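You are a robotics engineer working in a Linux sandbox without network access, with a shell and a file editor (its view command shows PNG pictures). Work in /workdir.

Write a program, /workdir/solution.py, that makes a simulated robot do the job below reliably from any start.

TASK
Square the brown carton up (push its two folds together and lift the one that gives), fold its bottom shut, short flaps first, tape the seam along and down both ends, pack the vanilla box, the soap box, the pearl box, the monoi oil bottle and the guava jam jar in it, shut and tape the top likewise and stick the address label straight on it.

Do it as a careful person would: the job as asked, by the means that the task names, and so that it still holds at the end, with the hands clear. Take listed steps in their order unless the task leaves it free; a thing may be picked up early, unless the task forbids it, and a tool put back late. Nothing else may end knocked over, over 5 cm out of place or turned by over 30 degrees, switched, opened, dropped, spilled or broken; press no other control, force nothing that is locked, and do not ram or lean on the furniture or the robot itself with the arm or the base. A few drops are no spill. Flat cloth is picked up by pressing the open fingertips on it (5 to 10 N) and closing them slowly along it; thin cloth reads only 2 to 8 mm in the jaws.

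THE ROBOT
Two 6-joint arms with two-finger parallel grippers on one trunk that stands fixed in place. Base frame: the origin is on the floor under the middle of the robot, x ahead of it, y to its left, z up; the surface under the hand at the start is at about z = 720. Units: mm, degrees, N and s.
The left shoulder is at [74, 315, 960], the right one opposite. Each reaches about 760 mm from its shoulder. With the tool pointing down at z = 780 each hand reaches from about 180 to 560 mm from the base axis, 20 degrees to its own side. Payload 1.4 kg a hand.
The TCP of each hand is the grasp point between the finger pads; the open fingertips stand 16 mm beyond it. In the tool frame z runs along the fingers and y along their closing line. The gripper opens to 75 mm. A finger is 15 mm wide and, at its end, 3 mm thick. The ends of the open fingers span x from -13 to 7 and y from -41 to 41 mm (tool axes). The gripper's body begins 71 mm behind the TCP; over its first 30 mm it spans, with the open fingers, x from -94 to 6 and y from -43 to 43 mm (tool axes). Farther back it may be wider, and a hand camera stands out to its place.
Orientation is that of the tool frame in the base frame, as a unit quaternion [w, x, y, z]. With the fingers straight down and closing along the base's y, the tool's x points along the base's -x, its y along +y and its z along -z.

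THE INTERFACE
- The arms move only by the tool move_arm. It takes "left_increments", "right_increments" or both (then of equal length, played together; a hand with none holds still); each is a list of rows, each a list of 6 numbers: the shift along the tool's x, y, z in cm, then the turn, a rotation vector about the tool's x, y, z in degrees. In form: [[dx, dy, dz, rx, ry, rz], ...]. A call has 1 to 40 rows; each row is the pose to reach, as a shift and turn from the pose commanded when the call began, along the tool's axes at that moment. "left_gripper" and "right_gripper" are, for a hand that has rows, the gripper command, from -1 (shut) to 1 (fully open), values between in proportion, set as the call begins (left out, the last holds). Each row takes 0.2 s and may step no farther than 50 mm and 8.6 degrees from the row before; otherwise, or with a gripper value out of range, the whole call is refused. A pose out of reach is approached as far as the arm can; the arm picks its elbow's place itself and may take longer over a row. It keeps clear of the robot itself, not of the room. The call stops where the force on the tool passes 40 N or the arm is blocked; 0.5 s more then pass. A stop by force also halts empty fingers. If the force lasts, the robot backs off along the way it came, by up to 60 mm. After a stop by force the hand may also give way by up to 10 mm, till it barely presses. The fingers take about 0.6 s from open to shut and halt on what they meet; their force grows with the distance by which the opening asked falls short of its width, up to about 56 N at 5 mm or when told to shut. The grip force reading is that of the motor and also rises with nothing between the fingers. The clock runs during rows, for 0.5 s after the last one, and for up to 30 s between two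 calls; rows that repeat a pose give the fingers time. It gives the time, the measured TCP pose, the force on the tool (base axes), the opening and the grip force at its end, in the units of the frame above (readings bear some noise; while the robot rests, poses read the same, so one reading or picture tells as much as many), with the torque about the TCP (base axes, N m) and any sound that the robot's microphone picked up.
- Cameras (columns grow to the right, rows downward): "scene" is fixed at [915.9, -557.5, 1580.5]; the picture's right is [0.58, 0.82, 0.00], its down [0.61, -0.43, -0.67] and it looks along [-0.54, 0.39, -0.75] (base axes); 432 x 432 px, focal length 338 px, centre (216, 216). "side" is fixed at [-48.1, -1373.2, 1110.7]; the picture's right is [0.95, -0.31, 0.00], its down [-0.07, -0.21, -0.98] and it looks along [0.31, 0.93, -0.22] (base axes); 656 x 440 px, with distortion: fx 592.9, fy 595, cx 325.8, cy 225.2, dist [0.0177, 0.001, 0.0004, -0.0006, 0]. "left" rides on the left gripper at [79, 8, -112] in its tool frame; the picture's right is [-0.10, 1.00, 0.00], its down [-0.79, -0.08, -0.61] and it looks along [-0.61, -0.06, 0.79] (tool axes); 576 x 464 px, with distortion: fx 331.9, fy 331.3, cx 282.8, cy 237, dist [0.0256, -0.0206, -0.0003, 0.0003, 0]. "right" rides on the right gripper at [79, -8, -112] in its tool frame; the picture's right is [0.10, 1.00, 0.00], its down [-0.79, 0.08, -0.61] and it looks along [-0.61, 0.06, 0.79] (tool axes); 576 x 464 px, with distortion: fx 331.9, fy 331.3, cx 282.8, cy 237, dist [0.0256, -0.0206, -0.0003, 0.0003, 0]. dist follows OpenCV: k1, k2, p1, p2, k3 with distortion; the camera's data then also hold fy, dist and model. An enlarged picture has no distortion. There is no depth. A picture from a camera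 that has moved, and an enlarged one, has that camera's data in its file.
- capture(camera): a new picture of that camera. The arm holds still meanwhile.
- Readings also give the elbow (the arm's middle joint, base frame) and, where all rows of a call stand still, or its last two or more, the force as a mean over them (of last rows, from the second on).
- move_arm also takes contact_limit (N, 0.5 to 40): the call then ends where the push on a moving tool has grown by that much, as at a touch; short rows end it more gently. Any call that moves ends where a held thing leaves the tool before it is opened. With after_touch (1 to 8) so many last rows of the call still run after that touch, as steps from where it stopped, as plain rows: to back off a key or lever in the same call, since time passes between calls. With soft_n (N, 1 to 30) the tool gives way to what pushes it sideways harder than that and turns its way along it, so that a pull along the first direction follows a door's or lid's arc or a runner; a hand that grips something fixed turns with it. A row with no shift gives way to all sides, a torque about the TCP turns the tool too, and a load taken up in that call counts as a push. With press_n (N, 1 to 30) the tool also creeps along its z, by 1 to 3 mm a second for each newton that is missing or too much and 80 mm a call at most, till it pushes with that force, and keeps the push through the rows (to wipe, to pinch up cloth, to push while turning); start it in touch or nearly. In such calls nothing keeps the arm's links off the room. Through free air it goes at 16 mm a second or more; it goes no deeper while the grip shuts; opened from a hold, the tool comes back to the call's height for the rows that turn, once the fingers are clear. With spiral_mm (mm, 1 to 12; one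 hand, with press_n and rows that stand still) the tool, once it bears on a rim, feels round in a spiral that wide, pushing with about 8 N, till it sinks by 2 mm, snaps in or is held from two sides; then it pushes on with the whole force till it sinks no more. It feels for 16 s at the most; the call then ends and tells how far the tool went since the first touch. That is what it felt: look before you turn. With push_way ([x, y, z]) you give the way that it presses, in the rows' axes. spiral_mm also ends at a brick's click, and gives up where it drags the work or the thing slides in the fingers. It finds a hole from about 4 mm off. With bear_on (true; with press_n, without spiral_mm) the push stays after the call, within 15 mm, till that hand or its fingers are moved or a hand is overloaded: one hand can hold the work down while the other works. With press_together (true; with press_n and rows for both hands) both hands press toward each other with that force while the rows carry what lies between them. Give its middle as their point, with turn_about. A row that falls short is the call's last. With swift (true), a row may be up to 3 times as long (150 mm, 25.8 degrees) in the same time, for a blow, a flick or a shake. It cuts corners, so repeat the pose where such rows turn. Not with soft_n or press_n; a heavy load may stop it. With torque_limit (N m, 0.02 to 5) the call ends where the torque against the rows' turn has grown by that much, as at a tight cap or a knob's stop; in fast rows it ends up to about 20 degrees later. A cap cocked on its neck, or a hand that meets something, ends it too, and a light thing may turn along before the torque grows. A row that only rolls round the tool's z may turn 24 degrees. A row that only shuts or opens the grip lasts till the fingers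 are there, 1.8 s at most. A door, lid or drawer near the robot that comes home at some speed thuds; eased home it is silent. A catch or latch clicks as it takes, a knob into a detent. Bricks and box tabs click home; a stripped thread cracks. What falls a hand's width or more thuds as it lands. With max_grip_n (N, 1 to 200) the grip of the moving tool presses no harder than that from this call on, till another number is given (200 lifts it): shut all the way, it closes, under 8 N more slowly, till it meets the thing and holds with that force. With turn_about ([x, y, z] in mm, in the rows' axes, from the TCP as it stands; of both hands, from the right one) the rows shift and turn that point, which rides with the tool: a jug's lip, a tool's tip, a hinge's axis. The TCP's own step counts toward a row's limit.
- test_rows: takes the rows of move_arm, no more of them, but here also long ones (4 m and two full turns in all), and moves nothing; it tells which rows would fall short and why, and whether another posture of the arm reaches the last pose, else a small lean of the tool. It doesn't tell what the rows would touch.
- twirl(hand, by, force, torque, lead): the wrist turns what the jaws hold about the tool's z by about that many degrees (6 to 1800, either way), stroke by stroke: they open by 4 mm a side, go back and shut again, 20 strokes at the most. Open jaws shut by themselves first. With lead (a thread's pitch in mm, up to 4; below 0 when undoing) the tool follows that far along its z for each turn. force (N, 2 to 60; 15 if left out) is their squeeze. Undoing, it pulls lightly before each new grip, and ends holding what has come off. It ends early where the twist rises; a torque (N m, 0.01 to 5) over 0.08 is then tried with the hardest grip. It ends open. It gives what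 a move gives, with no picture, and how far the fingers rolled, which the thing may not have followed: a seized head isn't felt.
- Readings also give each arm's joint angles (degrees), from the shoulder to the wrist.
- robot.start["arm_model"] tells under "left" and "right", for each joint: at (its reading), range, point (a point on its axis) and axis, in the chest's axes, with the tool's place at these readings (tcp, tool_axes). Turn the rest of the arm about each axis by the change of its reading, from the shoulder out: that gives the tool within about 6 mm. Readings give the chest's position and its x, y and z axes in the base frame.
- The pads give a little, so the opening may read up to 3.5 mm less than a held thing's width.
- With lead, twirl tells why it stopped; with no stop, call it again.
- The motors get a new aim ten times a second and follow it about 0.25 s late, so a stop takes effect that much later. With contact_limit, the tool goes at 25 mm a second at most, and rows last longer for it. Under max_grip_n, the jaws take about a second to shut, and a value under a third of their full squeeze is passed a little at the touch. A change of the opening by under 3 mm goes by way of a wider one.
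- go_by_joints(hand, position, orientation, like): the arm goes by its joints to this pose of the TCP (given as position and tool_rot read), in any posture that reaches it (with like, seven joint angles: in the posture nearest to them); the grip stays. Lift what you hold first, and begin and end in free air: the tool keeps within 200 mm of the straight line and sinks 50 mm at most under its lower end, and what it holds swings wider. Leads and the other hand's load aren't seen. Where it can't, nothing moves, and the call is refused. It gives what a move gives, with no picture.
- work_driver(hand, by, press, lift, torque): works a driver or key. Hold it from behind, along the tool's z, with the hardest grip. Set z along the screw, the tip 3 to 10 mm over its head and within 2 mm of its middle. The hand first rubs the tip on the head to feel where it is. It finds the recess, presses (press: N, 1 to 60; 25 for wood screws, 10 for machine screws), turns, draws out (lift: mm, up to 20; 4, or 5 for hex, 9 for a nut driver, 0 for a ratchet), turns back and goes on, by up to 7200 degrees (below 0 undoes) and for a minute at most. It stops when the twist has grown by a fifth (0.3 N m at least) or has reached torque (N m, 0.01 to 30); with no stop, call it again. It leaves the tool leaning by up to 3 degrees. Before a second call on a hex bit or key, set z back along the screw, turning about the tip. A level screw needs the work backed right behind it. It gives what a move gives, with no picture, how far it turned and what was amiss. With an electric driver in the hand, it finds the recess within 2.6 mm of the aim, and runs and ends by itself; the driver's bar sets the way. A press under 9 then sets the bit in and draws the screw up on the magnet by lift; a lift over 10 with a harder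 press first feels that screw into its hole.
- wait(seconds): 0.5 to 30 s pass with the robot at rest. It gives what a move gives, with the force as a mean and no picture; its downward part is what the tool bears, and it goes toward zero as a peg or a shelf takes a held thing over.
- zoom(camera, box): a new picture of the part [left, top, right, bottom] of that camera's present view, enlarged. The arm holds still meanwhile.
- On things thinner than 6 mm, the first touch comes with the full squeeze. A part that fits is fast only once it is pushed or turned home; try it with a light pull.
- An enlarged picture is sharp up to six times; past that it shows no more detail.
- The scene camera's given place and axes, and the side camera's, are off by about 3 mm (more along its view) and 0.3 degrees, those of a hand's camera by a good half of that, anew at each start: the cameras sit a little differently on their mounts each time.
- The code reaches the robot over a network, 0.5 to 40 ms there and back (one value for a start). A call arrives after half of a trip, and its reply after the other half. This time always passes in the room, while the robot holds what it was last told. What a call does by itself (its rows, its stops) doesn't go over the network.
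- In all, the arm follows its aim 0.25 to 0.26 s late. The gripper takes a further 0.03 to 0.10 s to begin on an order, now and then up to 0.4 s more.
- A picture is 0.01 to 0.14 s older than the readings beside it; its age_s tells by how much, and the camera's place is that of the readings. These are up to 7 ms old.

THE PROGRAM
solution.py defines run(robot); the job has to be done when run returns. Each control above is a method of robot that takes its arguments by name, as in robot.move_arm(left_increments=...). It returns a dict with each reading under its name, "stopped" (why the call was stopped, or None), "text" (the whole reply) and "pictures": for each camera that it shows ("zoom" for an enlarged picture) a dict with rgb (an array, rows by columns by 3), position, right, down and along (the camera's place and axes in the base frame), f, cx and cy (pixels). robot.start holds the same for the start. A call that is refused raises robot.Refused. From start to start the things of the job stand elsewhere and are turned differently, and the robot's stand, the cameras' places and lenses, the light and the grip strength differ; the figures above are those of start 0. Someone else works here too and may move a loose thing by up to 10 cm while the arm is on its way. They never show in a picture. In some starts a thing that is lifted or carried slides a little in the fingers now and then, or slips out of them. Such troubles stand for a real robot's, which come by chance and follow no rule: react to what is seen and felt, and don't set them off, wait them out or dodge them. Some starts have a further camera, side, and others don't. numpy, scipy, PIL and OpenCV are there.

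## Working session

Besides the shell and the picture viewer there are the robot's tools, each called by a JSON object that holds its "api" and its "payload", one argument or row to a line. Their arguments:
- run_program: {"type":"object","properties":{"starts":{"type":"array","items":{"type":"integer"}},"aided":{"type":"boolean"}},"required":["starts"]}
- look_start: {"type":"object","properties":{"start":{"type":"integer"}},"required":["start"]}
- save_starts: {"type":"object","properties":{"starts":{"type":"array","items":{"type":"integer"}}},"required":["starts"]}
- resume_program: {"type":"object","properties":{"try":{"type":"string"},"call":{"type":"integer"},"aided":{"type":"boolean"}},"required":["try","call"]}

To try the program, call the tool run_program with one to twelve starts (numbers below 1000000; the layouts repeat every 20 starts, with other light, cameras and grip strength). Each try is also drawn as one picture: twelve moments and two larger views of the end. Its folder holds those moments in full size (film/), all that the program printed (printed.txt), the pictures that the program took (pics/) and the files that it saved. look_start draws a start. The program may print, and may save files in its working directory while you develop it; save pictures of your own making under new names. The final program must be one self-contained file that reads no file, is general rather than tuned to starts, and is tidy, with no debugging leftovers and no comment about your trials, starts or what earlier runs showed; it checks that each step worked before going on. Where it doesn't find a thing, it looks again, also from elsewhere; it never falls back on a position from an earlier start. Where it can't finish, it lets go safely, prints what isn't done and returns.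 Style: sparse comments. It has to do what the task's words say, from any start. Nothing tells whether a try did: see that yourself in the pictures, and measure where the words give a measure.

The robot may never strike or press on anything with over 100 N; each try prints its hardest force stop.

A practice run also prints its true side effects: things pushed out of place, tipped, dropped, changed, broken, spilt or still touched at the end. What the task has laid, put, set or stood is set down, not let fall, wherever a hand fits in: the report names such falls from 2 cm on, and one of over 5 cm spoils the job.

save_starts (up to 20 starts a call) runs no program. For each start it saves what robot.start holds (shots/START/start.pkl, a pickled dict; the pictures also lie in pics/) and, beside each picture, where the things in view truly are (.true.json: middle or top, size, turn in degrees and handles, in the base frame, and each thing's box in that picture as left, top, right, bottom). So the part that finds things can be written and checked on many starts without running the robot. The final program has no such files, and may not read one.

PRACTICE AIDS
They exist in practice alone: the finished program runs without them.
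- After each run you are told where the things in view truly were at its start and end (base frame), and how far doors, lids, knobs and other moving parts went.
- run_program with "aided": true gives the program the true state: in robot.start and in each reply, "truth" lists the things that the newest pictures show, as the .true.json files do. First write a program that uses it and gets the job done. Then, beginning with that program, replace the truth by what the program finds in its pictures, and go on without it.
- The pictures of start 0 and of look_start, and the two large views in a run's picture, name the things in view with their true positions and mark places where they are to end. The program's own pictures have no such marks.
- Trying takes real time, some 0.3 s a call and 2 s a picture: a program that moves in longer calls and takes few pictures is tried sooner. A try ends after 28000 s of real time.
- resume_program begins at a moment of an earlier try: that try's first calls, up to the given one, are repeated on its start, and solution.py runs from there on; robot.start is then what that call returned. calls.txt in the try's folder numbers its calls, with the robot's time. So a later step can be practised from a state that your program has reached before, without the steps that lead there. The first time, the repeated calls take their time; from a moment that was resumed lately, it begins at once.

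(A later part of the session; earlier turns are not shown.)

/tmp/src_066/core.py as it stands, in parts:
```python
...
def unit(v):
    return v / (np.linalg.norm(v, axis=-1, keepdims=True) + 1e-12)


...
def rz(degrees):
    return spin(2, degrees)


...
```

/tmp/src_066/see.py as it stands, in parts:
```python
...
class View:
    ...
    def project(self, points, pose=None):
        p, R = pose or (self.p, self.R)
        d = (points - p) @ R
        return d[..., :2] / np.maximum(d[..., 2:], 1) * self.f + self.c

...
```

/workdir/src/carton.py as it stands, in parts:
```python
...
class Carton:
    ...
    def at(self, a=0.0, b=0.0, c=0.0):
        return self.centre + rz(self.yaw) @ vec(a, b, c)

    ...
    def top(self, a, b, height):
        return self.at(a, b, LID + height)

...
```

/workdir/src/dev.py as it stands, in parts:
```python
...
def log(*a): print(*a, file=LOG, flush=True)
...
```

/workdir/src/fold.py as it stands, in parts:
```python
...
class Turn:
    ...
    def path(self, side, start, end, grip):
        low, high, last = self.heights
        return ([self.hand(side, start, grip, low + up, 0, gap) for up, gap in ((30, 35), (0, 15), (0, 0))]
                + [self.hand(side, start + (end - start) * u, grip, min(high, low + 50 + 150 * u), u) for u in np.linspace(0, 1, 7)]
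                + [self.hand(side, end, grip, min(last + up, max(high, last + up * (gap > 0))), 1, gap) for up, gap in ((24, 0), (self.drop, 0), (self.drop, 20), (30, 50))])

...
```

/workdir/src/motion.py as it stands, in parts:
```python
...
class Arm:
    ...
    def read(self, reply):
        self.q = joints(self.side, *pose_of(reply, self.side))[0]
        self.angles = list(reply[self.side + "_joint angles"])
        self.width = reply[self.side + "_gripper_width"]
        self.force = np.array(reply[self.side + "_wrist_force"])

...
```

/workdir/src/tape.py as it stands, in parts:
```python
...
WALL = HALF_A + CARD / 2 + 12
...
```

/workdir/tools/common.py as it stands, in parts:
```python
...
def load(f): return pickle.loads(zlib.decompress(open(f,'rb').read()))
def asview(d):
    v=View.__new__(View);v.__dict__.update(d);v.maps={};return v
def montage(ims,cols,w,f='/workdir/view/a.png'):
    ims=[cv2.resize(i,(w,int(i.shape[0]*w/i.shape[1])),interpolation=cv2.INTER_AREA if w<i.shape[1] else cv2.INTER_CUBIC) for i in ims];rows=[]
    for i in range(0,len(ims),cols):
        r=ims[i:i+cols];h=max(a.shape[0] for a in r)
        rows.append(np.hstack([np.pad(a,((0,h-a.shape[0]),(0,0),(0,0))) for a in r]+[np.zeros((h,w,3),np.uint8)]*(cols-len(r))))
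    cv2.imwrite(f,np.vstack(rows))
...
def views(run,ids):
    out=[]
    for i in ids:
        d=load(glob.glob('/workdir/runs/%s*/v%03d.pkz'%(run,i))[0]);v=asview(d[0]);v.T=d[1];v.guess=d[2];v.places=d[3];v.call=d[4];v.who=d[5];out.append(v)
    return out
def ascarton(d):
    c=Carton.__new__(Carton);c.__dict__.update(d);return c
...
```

```bash
cd /workdir && cat src/work.py src/things.py
```

```text
# Keeping track of the carton and the things

FOUND = 0.33
STATIONS = ((340, 0, 0), (330, -55, 28), (330, 45, 20), (430, -25, -10), (300, 40, -10), (380, -30, 38), (260, -80, 10))
SKIN = np.array(list(itertools.product(np.linspace(-1, 1, 9), (0,), np.linspace(-1, 1, 4))))


def offset(a, b, period=360):
    """How far two places are apart, a degree counting as 2 mm."""
    return max(np.linalg.norm((a - b)[:2]), 2 * abs(wrap(a[2] - b[2], period)) if period else 0)


def hover(pose):
    """A pose above a grasp from which the hand's camera sees the thing."""
    return shifted(backed(pose, 55), 50 * Z)


class Bench(Looker):
    def __init__(self, robot):
        super().__init__(robot)
        self.carton = self.edge = self.gun_rest = None
        self.places, self.gun_fell = {}, False

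    def note_carton(self, carton):
        self.carton = carton
        self.blocks["carton"] = [carton.bulk()]

    def note(self, name, place):
        for form in forms(name):
            self.places.pop(form, None)
            self.blocks.pop(form, None)
        self.places[name] = place
        self.blocks[name] = KINDS[name].blocks(place)

    def free(self, carton):
        """How far the carton is from the other things and, with a little overhang, from the table's edge."""
        points = np.vstack([centre + (SKIN * half) @ R.T for centre, R, half in carton.blocks()])
        foot = points[points[:, 2] < TABLE + 12, 0].min() - self.edge
        return min(self.distance(np.column_stack([points, np.full(len(points), 3)]), ("carton",)), foot + 40)

    def match_carton(self, views, guesses, loose):
        """The carton in these views, or None; the first guess is the likeliest."""
        def fit(start, *reaches):
            return fit_carton(views, start, (0.2, 0.2, 0.2) if start.walls < 5 else loose, reaches)

        def best():
            return max(fits, key=lambda found: support(views, found[0]))

        fits = [fit(guesses[0], 16, 9, 5, 3)]
        if fits[0][1] < 0.75:
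            fits += [fit(rough_carton(views, guess, (130, 130, 36)), 12, 7, 5, 3) for guess in guesses]
        if best()[0].walls > 5 and (max(loose) > 10 or (best()[1] < 0.75 and max(loose) > 1)):
            fits.append(fit(scan_angles(views, best()[0]), 7, 5, 3))
        carton, share, doubt = best()
        return carton if share > (0.6 if offset(carton.place, guesses[0].place) < 12 else 0.72) and doubt < 1.5 else None

    def see_carton(self, *hands, loose=(1.5, 6, 4), others=(), just_seen=False):
        """Finds the carton anew, if need be from elsewhere; tells how far it was from where it was thought to be."""
        guess = self.carton
        middle = guess.bulk()[0]
        views = [self.zoom(middle, 290)] + [self.shoot(side) for side in hands if not self.arm[side].laden]
        carton, went = self.match_carton(views, [guess, *others], loose), 0
        if carton is None and just_seen and support(views, guess, within=5) >= 0:
            return 0
        for turn in (0, 35, -35):
            if carton is None:
                views = [self.look(side, middle, 430, turn, 10) for side, arm in self.arm.items() if not len(arm.held)]
                self.home()
                carton, went = self.match_carton([self.zoom(middle, 350)] + views, [guess, *others], loose), 100
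        if carton is None:
            raise Trouble("the carton is not to be found")
        self.note_carton(carton)
        return max(offset(carton.place, guess.place), went)

    def approach(self, plan, width=0, **options):
        """Takes the hands to the poses that the plan gives first, till the carton is still where the plan had it."""
        for attempt in range(5):
            goals, choice = plan()
            self.arrive(goals, width)
            if self.see_carton(*goals, just_seen=attempt > 0, **options) < 18:
                return choice
        raise Trouble("the carton does not stay in its place")

    def search(self, side, names, around, span, views):
        """Notes where these things are, and looks from elsewhere for those that the views don't show."""
        stations = [(dx, turn) for turn in (0, 40, -40) for dx in (-0.45, 0.45)]
        names = list(names)
        while True:
            for name in list(names):
                finds = {form: find(views, form, around, (*span, 180)) for form in (forms(name) if name in self.places else [name])}
                form = max(finds, key=lambda form: finds[form][1])
                place, quality = finds[form]
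                twins = [n for n in self.places if n != name and n in self.blocks and offset(self.places[n], place, 0) < 28]
                if quality > FOUND and not twins:
                    self.note(form, place)
                    names.remove(name)
            if not names:
                return
            if not stations:
                raise Trouble("not to be found: " + ", ".join(names))
            dx, turn = stations.pop(0)
            views = views[-1:] + [self.look(side, vec(around[0] + dx * span[0], around[1], TABLE + 30), 380, turn, 0)]

    def see_thing(self, side, name):
        """Looks for a thing from where the hand is, then from elsewhere; True if it was about where it was thought to be."""
        arm, guess, period = self.arm[side], self.places[name], KINDS[name].period
        aim, width, view = arm.aim, arm.width, self.shoot(side)
        place, quality = find([view], name, guess, (21, 21, 16))
        if quality < FOUND + 0.1:
            self.search(side, [name], guess, (150, 150), [view, self.zoom(vec(*guess[:2], TABLE + 30), 220)])
            if name not in self.places or offset(self.places[name], guess, period) > 20:
                return False
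            if offset(self.places[name], place, period) > 10:
                place = self.places[name]
            self.arrive({side: aim}, width)
        self.note(name, vec(*place[:2], guess[2] + (period and wrap(place[2] - guess[2], period))))
        return offset(place, guess, period) < 30

    def pick(self, side, name, grasp, opening, width, force):
        """Tries to take hold of a thing, by the grasp for its place, and to lift it a little."""
        arm, kind = self.arm[side], KINDS[name]
        self.arrive({side: hover(grasp(self.places[name]))}, opening)
        if not self.see_thing(side, name):
            return False
        place = self.places[name]
        pose = grasp(place)
        self.go(side, [shifted(backed(pose, 15), 35 * Z), shifted(pose, 25 * Z)], speed=100)
        self.settle(side)
        self.go(side, pose, speed=50)
        if np.linalg.norm(arm.miss) < 16:
            self.settle(side)
        arm.hold = relative(arm.pose, standing(place + wrap(heading(arm.pose[1][:, 1]) - place[2], 90) * Z))
        if abs(self.grip(side, 0, force) - width + 1.5) > 5:
            self.grip(side, opening)
            self.go(side, [shifted(pose, 45 * Z), hover(pose)])
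            return False
        arm.thing, arm.load, arm.held = name, (kind.weight * Z, arm.hold[0] + arm.hold[1] @ kind.middle), kind.balls(arm.hold)
        del self.blocks[name]
        self.go(side, shifted(pose, 40 * Z), speed=60)
        self.go(side, shifted(pose, 100 * Z), speed=100)
        return True

    def find_dropped(self, side, name):
        arm = self.arm[side]
        p, R = arm.pose
        under = (p + R @ arm.hold[0]) * [1, 1, 0]
        self.relax(side)
        self.let_go(side, 60)
        self.go(side, shifted(arm.aim, 50 * Z))
        self.blocks[name] = [(under + TABLE * Z, np.eye(3), vec(1, 1, 0) * KINDS[name].size[0] / 2 + 70 * Z)]
        views = [self.look(side, under + (TABLE + 30) * Z, 380), self.zoom(under + (TABLE + 30) * Z, 260)]
        self.search(side, [name], under, (170, 170), views)

    def let_go(self, side, opening):
        self.grip(side, opening)
        self.arm[side].load, self.arm[side].held = None, NOTHING

    def lower(self, side, pose):
        """Sets down what the hand holds, from just above this pose; False if it is held up on the way."""
        arm = self.arm[side]
        self.settle(side)
        load, arm.load = arm.load, None
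        self.go(side, shifted(pose, -1.5 * Z), speed=35, hold=1)
        arm.load = load
        return arm.pose[0][2] < pose[0][2] + 10

    def put(self, side, name, place, opening):
        pose = carrying(self.arm[side].hold, *standing(place))
        self.arrive({side: shifted(pose, 100 * Z)})
        self.go(side, shifted(pose, 20 * Z), speed=100)
        self.lower(side, pose)
        self.let_go(side, opening)
        self.note(name, place)
        self.go(side, [shifted(pose, 45 * Z), hover(pose)], speed=100)

    def calibrate_arms(self):
        """Looks at the flat carton from several sides with each hand, which shows how far the readings are off."""
        for _ in range(3):
            middle = self.carton.floor(0, -85, 10)
            self.scene_error = np.zeros(6)
            views = [self.zoom(middle, 290)]
            for side, s in SIGN.items():
                views += [self.look(side, middle + 70 * s * Y * (turn < 0), far, s * turn, pitch) for far, turn, pitch in STATIONS]
                self.home(side)
            moved = self.see_carton()
            sightings = [(view, (view.p, view.R), locate_camera(view, self.carton)) for view in views]
            sightings = [sighting for sighting in sightings if sighting[2] is not None]
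            if moved < 18 and all(sum(view.name == side for view, _, _ in sightings) >= 4 for side in SIGN):
                cal, self.scene_error, carton = calibrate(sightings, self.carton)
                self.note_carton(carton)
                for side, arm in self.arm.items():
                    q = arm.motor(*arm.aim)
                    arm.cal = cal[side]
                    arm.aim = true_pose(side, q, 0, arm.cal)
                return [view for view, _, _ in sightings]
        raise Trouble("the hands' cameras do not show the carton clearly")

    def survey(self):
        self.blocks["unknown"] = [(vec(500, 0, TABLE + 40), np.eye(3), vec(400, 700, 42))]
        wholes = [self.masked(self.scene)]
        self.home()
        wholes.insert(0, self.zoom(vec(450, 0, TABLE), 3000))
        self.edge = table_edge(wholes)
        self.note_carton(rough_carton(wholes, Carton((self.edge + 170, 70, 0)), (110, 220, 36)))
        foot = vec(self.edge + 390, self.carton.floor(0, -60, 0)[1], 0)
        self.blocks["poster"] = poster_blocks(foot - 25 * X)
        self.see_carton()
        views = self.calibrate_arms()
        self.edge = table_edge(wholes + views, self.carton.bulk())
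        self.blocks["poster"] = poster_blocks(poster_foot(views, foot))
        for side, names, across in (("left", ["label", "guava jam jar", "monoi oil bottle", "soap box", "pearl box"], 370),
                                    ("right", ["tape gun", "vanilla box"], -400)):
            around = vec(self.edge + 210, foot[1] + across, 0)
            views = [self.look(side, around + vec(dx, 0, TABLE + 30), 400, 0, -5) for dx in (-100, 70)]
            self.home(side)
            self.search(side, names, around, (220, 260), [self.zoom(around + (TABLE + 30) * Z, 300)] + views)
        del self.blocks["unknown"]
        self.gun_rest = self.places["tape gun"]


# The loose things

def slab(size, centre):
    return corners((vec(*centre), np.eye(3), vec(*size) / 2))


def drum(radius, low, high, x=0.0, y=0.0):
    ring = rz(np.arange(0, 360, 22.5)) @ X * radius * 1.012 + vec(x, y, 0)
    return np.vstack([ring + z * Z for z in {low, high}])


class Kind:
    """What a thing looks like, as convex parts of one colour each, and the blocks that it fills; z = 0 is its foot."""

    def __init__(self, parts, solids, period, weight=0.8, middle=(0, 0, 20), ends=(0,)):
        self.parts, self.solids, self.period, self.weight, self.middle = parts, solids, period, weight, vec(*middle)
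        self.size, self.ends = vec(*solids[0][0]), ends
        self.filling = np.vstack([block_balls(block, 24) for block in self.blocks(0 * X, 0)])

    def blocks(self, place, level=TABLE):
        return [(vec(*place[:2], level) + rz(place[2]) @ centre, rz(place[2]), vec(*size) / 2) for size, centre in self.solids]

    def balls(self, hold):
        return placed(self.filling, *hold)


def standing(place, level=TABLE):
    return vec(*place[:2], level), rz(place[2])


def packet(shade, size):
    solid = size, (0, 0, size[2] / 2)
    coloured = slab(*solid) if shade == "dark" else slab((*size[:2], 0), (0, 0, size[2]))
    return Kind([(shade, coloured), ("other", slab(*solid))], [solid], 90 if size[0] == size[1] else 180)


def toppled(kind):
    width, _, length = kind.size
    parts = [(shade, (points - length / 2 * Z) @ ry(90) + width / 2 * Z) for shade, points in kind.parts]
    return Kind(parts, [((length, width, width), (0, 0, width / 2))], 180, ends=(0, 180))


HANDLE = (133, 22, 32), (-86.5, -17, 29)
ROLL = drum(54, 5, 53, 37.5, 8.5)
TAPE = ("orange", ROLL), ("orange", drum(12, 5, 53, 141.5, -50.5))
KINDS = {
    "vanilla box": packet("white", (130, 36, 26)),
    "soap box": packet("pink", (72, 46, 28)),
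    "pearl box": packet("dark", (52, 52, 35)),
    "monoi oil bottle": Kind([("yellow", drum(13.5, 61, 78)), ("yellow", drum(13.5, 78, 78)), ("other", np.vstack([drum(18, 3, 48), drum(13.5, 78, 78)]))],
                             [((36, 36, 78), (0, 0, 39))], 0),
    "guava jam jar": Kind([("gold", drum(19, 48, 66)), ("warm", np.vstack([drum(23, 4, 38), drum(19, 66, 66)])), ("red", drum(23, 4, 40))],
                          [((46, 46, 66), (0, 0, 33))], 0),
    "label": Kind([("white", slab((98, 76, 0), (-8, 0, 75))), ("blue", slab((16, 76, 0), (49, 0, 75)))],
                  [((140, 116, 74), (26, 0, 37)), ((114, 76, 2), (0, 0, 75))], 360),
    "tape gun": Kind([("blue", drum(37, 53, 53, 37.5, 8.5)), ("blue", slab(*HANDLE)), ("tape", ROLL)],
                     [HANDLE, ((86, 86, 58), (37.5, 8.5, 29)), ((70, 60, 54), (120, -33, 27))], 360, 4.2, (20, 0, 29)),
}
GOODS = list(KINDS)[:5]
KINDS.update({"toppled " + name: toppled(KINDS[name]) for name in GOODS[3:]})
COMPASS = (rz(np.arange(7, 360, 15)) @ X)[:, :2]


def forms(name):
    """The names of a thing as it stands and as it may lie."""
    return [form for form in KINDS if form.split()[-2:] == name.split()[-2:]]


def contrast(view, shade, points, reach):
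    """How well the outline of a convex part has its colour within and not without: the sum and what of it is seen."""
    uv = view.project(points)
    ring = np.take_along_axis(uv, (uv @ COMPASS.T).argmax(1)[..., None], 1)
    edge = np.roll(ring, -1, 1) - ring
    length = np.linalg.norm(edge, axis=2)
    out = unit(edge[..., ::-1] * [1, -1])[:, :, None] * reach
    line = ring[:, :, None] + edge[:, :, None] * np.linspace(0.1, 0.9, 5)[:, None]
    image = view.soft(shade, 0.5 * reach)
    inner, outer = (cv2.remap(image, np.float32(line + k * out).reshape(len(uv), -1, 2), None, cv2.INTER_LINEAR) for k in (-1, 1))
    seen = inner[..., 1] * outer[..., 1] * np.repeat(length / (5 * length.sum(1, keepdims=True) + 1e-9), 5, 1)
    return ((inner[..., 0] - outer[..., 0]) * seen).sum(1), seen.sum(1)


def likeness(views, parts, stand, reach):
    """For each trial pose, how well all parts show in all views; stand puts a part's points there."""
    total, seen = 0, 0.5
    for shade, points in parts:
        points = stand(points)
        for view in views:
            scale = view.scale(points.reshape(-1, 3).mean(0))
            value, share = contrast(view, shade, points, np.clip(round(2 * reach * scale) / 2, 1.5, 14))
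            total, seen = total + value, seen + share
    return total / np.maximum(seen, 0.8 * len(parts))


def find(views, name, around, span, level=TABLE):
    """The best place (x, y, turn) for a thing within span of around, and how well it fits there."""
    kind = KINDS[name]
    around, span = vec(*around), np.minimum(span, (1e3, 1e3, kind.period / 2))
    shade, points = kind.parts[0]
    middle, half = (points.max(0) + points.min(0)) / 2 + level * Z, np.ptp(points, axis=0) / 2
    steps = [np.arange(-np.floor(s / d), np.floor(s / d) + 1) * d for s, d in zip(span, (7, 7, 8 if kind.size[0] > 60 else 15))]
    grid = np.vstack([around + end * Z + np.stack(np.meshgrid(*steps), -1).reshape(-1, 3) for end in kind.ends])
    inner, outer = (stood(middle + size * (rz(np.arange(0, 360, 60)) @ X), grid) for size in (0.6 * half, half + 24))
    filled = np.max([v.at(image, inner).mean(1) - 0.75 * v.at(image, outer).mean(1) for v in views for image in [v.soft(shade, 2).prod(-1)]], 0)
    grid = grid[np.argsort(-filled)[:min((filled > 0.1).sum(), 3000)]]
    views = [v for v in views if len(grid) and v.at(v.clear, stood(middle[None], grid)).any()]
    if not views:
        return around, 0.0

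    def score(reach):
        return lambda places: likeness(views, kind.parts, lambda points: stood(points + level * Z, places), reach)

    place = grid[score(5)(grid).argmax()]
    turn = 3 * (kind.period > 0)
    place = climb(score(3), place, (4, 4, 2 * turn), (2, 2, 3), 1)[0]
    place = climb(score(1.5), place, (2, 2, turn), (1, 1, 1.5), 3)[0]
    return place, score(2.5)(place[None])[0]


def find_gun(view, pose, hold):
    """How the gun lies between the fingers, in which it may have slid and swung, and how well its tape fits there."""
    def holds(rows):
        return ry(rows[:, 2]) @ hold[0] + rows[:, :1] * X + rows[:, 1:2] * Z, ry(rows[:, 2]) @ hold[1]

    def score(reach):
        def value(rows):
            p, R = holds(rows)
            p, R = pose[0] + p @ pose[1].T, pose[1] @ R
            return (likeness([view], TAPE, lambda points: np.einsum("nij,mj->nmi", R, points) + p[:, None], reach)
                    - ((rows / (70, 70, 70)) ** 2).sum(1))
        return value

    row = climb(score(4), (0, 0, 0), (16, 16, 12), (4, 4, 1.5), 1)[0]
    row, quality = climb(score(2), row, (4, 4, 2), (2, 2, 1), 3)
    return tuple(part[0] for part in holds(row[None])), quality


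def table_edge(views, covering=None):
    """The x of the table's near edge, where its colour begins; what lies under the covering block tells nothing."""
    points = np.moveaxis(np.mgrid[100:480:3, -500:601:15, TABLE:TABLE + 1, 0:1], 0, -1)[:, :, 0]
    bare = block_gap(points, [covering]) > 12 if covering else 1
    gain = sum((v.at((v.colour("table") - 0.25) * v.clear, points[..., 0, :3]) * bare).sum(1) for v in views)
    return points[np.cumsum(gain[::-1])[::-1].argmax(), 0, 0, 0]


def poster_foot(views, guess):
    """The place of the line on which the poster stands."""
    line = np.arange(-150, 151, 10.0)[:, None] * Y + TABLE * Z
    whites = [v.colour("white") * v.clear for v in views]
    greens = [v.colour("table") * v.clear for v in views]

    def score(places):
        sheet, before = stood(line + vec(3, 0, 6), places), stood(line - 7 * X, places)
        return sum((v.at(white, sheet) * v.at(green, before)).mean(1) for v, white, green in zip(views, whites, greens))

    place, value = climb(score, guess, (70, 0, 14), (5, 1, 2), 2)
    return place if value > 0.4 else guess - 25 * X


def poster_blocks(foot):
    """The leaning poster, and the shelf and what else stands behind it."""
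    R, p = rz(foot[2]) @ ry(24), vec(*foot[:2], TABLE)
    return [(p + R @ vec(40, 0, 170), R, vec(40, 255, 170)), (p + vec(330, 0, 300), np.eye(3), vec(180, 900, 300))]
```

```bash
cd /workdir && cat > tools/t51.py <<'EOF'
exec(open('/workdir/tools/common.py').read())
ims=[]
for run,ids in (('078_start89',(51,52)),('078_start80',(51,52)),('078_start82',(51,52)),('078_start95',(51,52))):
    for v in views(run,ids):
        c=ascarton(v.guess); im=v.rgb[:,:,::-1].copy()
        for end in (-1,0,1):
            spots = [(end * (WALL - 12), -depth) for depth in range(12, 36, 4)] if end else [(a, 0) for a in range(-108, 109, 9)]
            points = np.array([[c.top(a, b, height) for b in (-9, 9, -42, 42)] for a, height in spots])
            normal=(end * rz(c.yaw) @ X if end else Z)
            print(run,v.id,end,round(float(unit(v.p - points[0, 0]) @ normal),2))
            if unit(v.p - points[0, 0]) @ normal>0.2:
                for u in v.project(points.reshape(-1,3)): cv2.circle(im,(int(u[0]),int(u[1])),1,(0,255,0),-1)
        ims.append(im)
montage(ims,4,500)
EOF
python3 tools/t51.py
```

```text
078_start89 51 -1 0.43
078_start89 51 0 0.77
078_start89 51 1 -0.84
078_start89 52 -1 -0.53
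078_start89 52 0 0.75
078_start89 52 1 0.32
078_start80 51 -1 0.5
078_start80 51 0 0.77
078_start80 51 1 -0.86
078_start80 52 -1 -0.47
078_start80 52 0 0.65
078_start80 52 1 0.27
078_start82 51 -1 0.47
078_start82 51 0 0.77
078_start82 51 1 -0.86
078_start82 52 -1 -0.48
078_start82 52 0 0.47
078_start82 52 1 0.3
078_start95 51 -1 0.41
078_start95 51 0 0.76
078_start95 51 1 -0.84
078_start95 52 -1 -0.69
078_start95 52 0 0.55
078_start95 52 1 0.55
```

View /workdir/view/a.png

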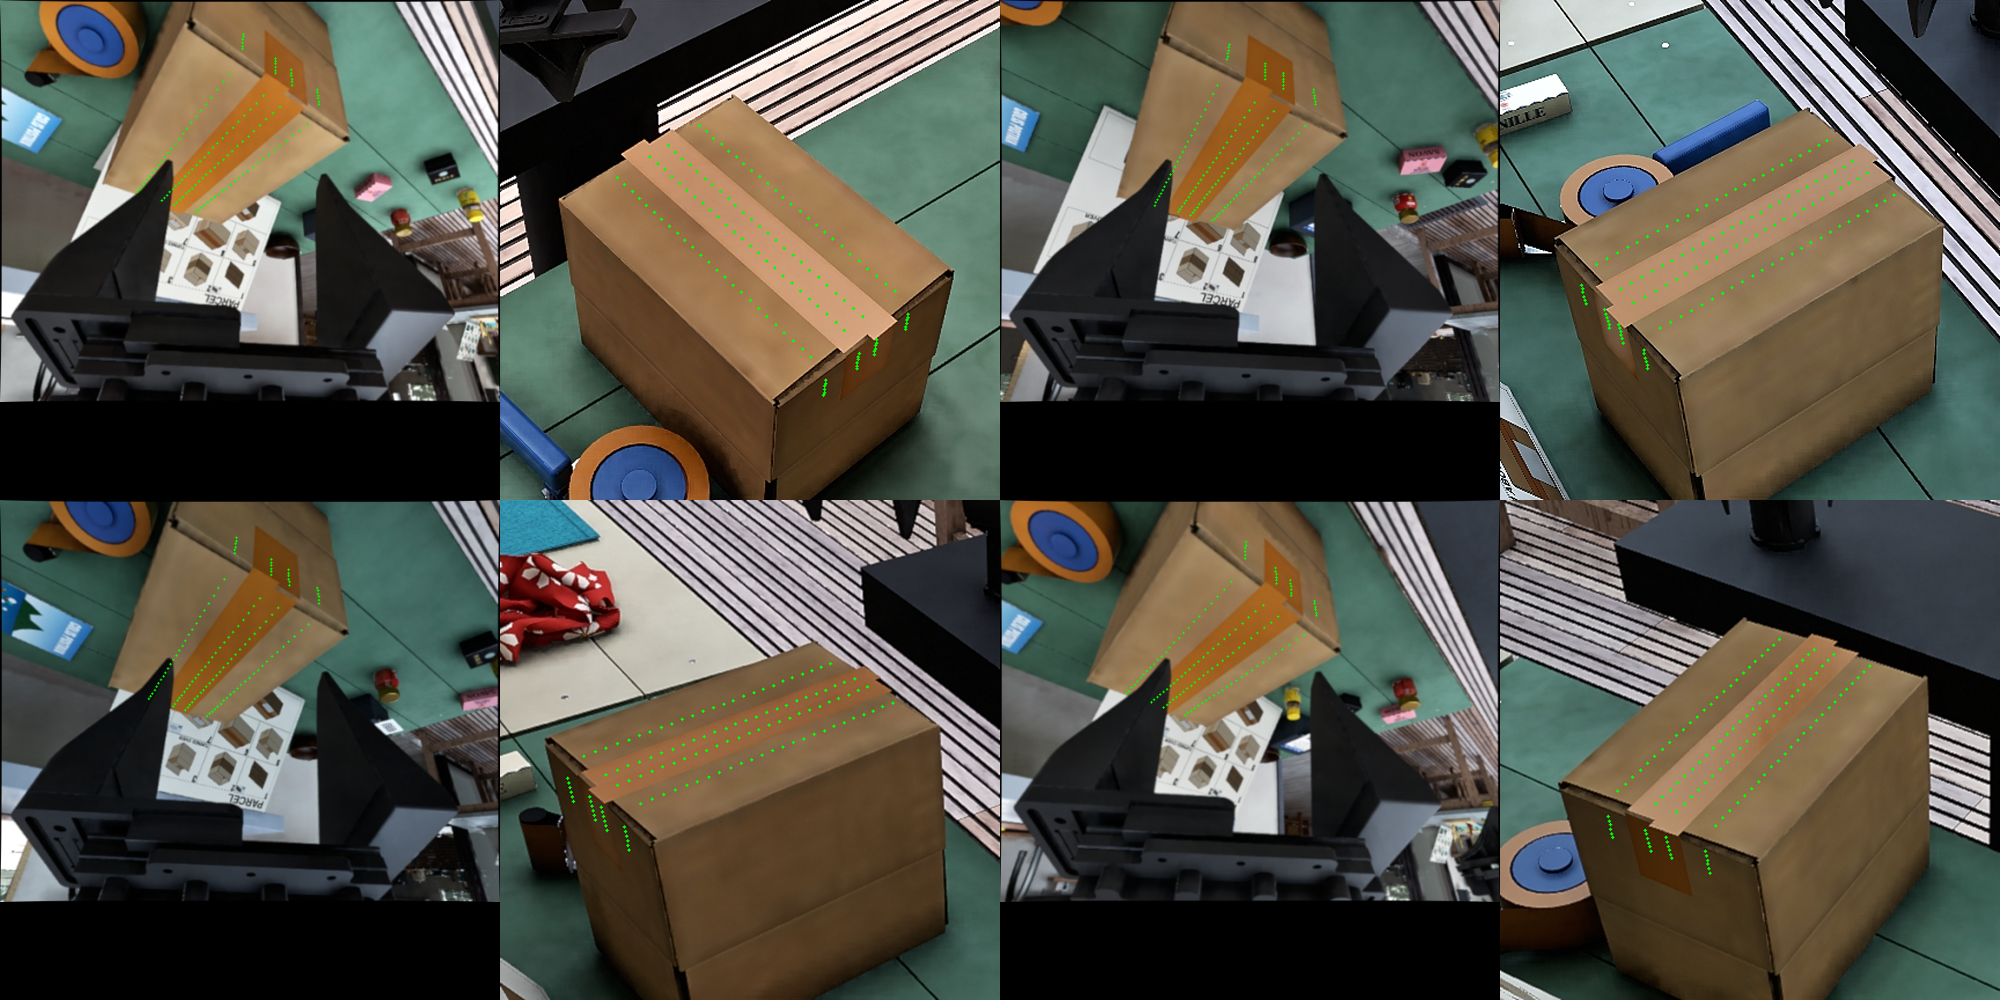

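```bash
cd /workdir && cat > tools/t52.py <<'EOF'
exec(open('/workdir/tools/common.py').read())
def meas(view,c,end,db=0,dd=0):
    spots = [(end * (WALL - 12), -depth-dd) for depth in range(12, 36, 4)] if end else [(a, 0) for a in range(-108, 109, 9)]
    bs=(-9,9,-42,42) if not db else (db-5,db+5,db-18,db+18)
    points = np.array([[c.top(a, b, height) for b in bs] for a, height in spots])
    normal=(end * rz(c.yaw) @ X if end else Z)
    cos=unit(view.p - points[0, 0]) @ normal
    if cos<0.2: return None
    col = view.at(cv2.GaussianBlur(np.float32(view.rgb), (0, 0), 1.5) + 5, points)
    ok=view.at(view.clear, points).all(1)
    if ok.sum()<3: return None
    col=col[ok]
    r1=np.log(col[...,0]/col[...,1]); r2=np.log(np.maximum(col[...,0]-col[...,1],0)+8)
    f=lambda r: np.percentile(r[:,:2].max(1)-r[:,2:].mean(1),30)
    return cos,f(r1),f(r2)
pos=[];neg=[]
for p in sys.argv[1:]:
  for d in sorted(glob.glob('/workdir/runs/%s*'%p)):
    run=os.path.basename(d)
    for f in sorted(glob.glob(d+'/v*.pkz')):
        dd=load(f)
        if 'taped' in dd[5] and 'see_carton' not in dd[5]:
            v=asview(dd[0]);c=ascarton(dd[2])
            for e in (-1,0,1):
                m=meas(v,c,e)
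                if m: pos.append((run,v.id,v.name,e,*np.round(m,3)))
                m=meas(v,c,e,0,55) if e else meas(v,c,0,52)
                if m: neg.append((run,v.id,v.name,e,*np.round(m,3)))
print(len(pos),len(neg))
for x in sorted(pos,key=lambda x:x[6])[:14]: print('pos',*x)
for x in sorted(pos,key=lambda x:x[5])[:8]: print('pos1',*x)
for x in sorted(neg,key=lambda x:-x[6])[:10]: print('neg',*x)
for x in sorted(neg,key=lambda x:-x[5])[:5]: print('neg1',*x)
EOF
python3 tools/t52.py 078 077 076
```

```text
165 165
pos 078_start89 80 scene 0 0.758 -0.007 0.17
pos 078_start89 87 scene 0 0.76 -0.006 0.17
pos 078_start89 73 scene 0 0.754 -0.004 0.179
pos 078_start89 52 scene 0 0.751 -0.004 0.18
pos 078_start89 59 scene 0 0.75 -0.003 0.181
pos 078_start89 66 scene 0 0.751 -0.0 0.182
pos 078_start82 52 scene 1 0.301 0.012 0.197
pos 078_start82 59 scene 1 0.327 0.041 0.224
pos 078_start80 52 scene 1 0.268 -0.021 0.262
pos 078_start89 87 scene 1 0.261 0.034 0.295
pos 078_start89 66 scene 1 0.31 0.081 0.309
pos 078_start89 80 scene 1 0.277 0.062 0.309
pos 078_start80 52 scene 0 0.652 0.04 0.321
pos 077_start35 54 right -1 0.361 0.189 0.33
pos1 078_start80 52 scene 1 0.268 -0.021 0.262
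pos1 078_start89 80 scene 0 0.758 -0.007 0.17
pos1 078_start89 87 scene 0 0.76 -0.006 0.17
pos1 078_start89 52 scene 0 0.751 -0.004 0.18
pos1 078_start89 73 scene 0 0.754 -0.004 0.179
pos1 078_start89 59 scene 0 0.75 -0.003 0.181
pos1 078_start89 66 scene 0 0.751 -0.0 0.182
pos1 078_start82 52 scene 1 0.301 0.012 0.197
neg 078_start83 118 right -1 0.417 0.311 0.65
neg 077_start73 113 right -1 0.419 0.282 0.62
neg 078_start84 116 right -1 0.427 0.3 0.583
neg 077_start63 127 scene -1 0.215 0.099 0.583
neg 078_start85 114 right -1 0.431 0.268 0.55
neg 078_start88 111 right -1 0.402 0.291 0.548
neg 078_start82 111 right -1 0.414 0.239 0.539
neg 077_start67 121 right -1 0.417 0.307 0.539
neg 078_start86 126 right -1 0.412 0.27 0.538
neg 077_start63 126 right -1 0.402 0.29 0.536
neg1 078_start83 118 right -1 0.417 0.311 0.65
neg1 078_start95 111 scene 1 0.601 0.31 0.484
neg1 077_start67 121 right -1 0.417 0.307 0.539
neg1 078_start84 116 right -1 0.427 0.3 0.583
neg1 078_start86 127 scene 1 0.429 0.294 0.497
```

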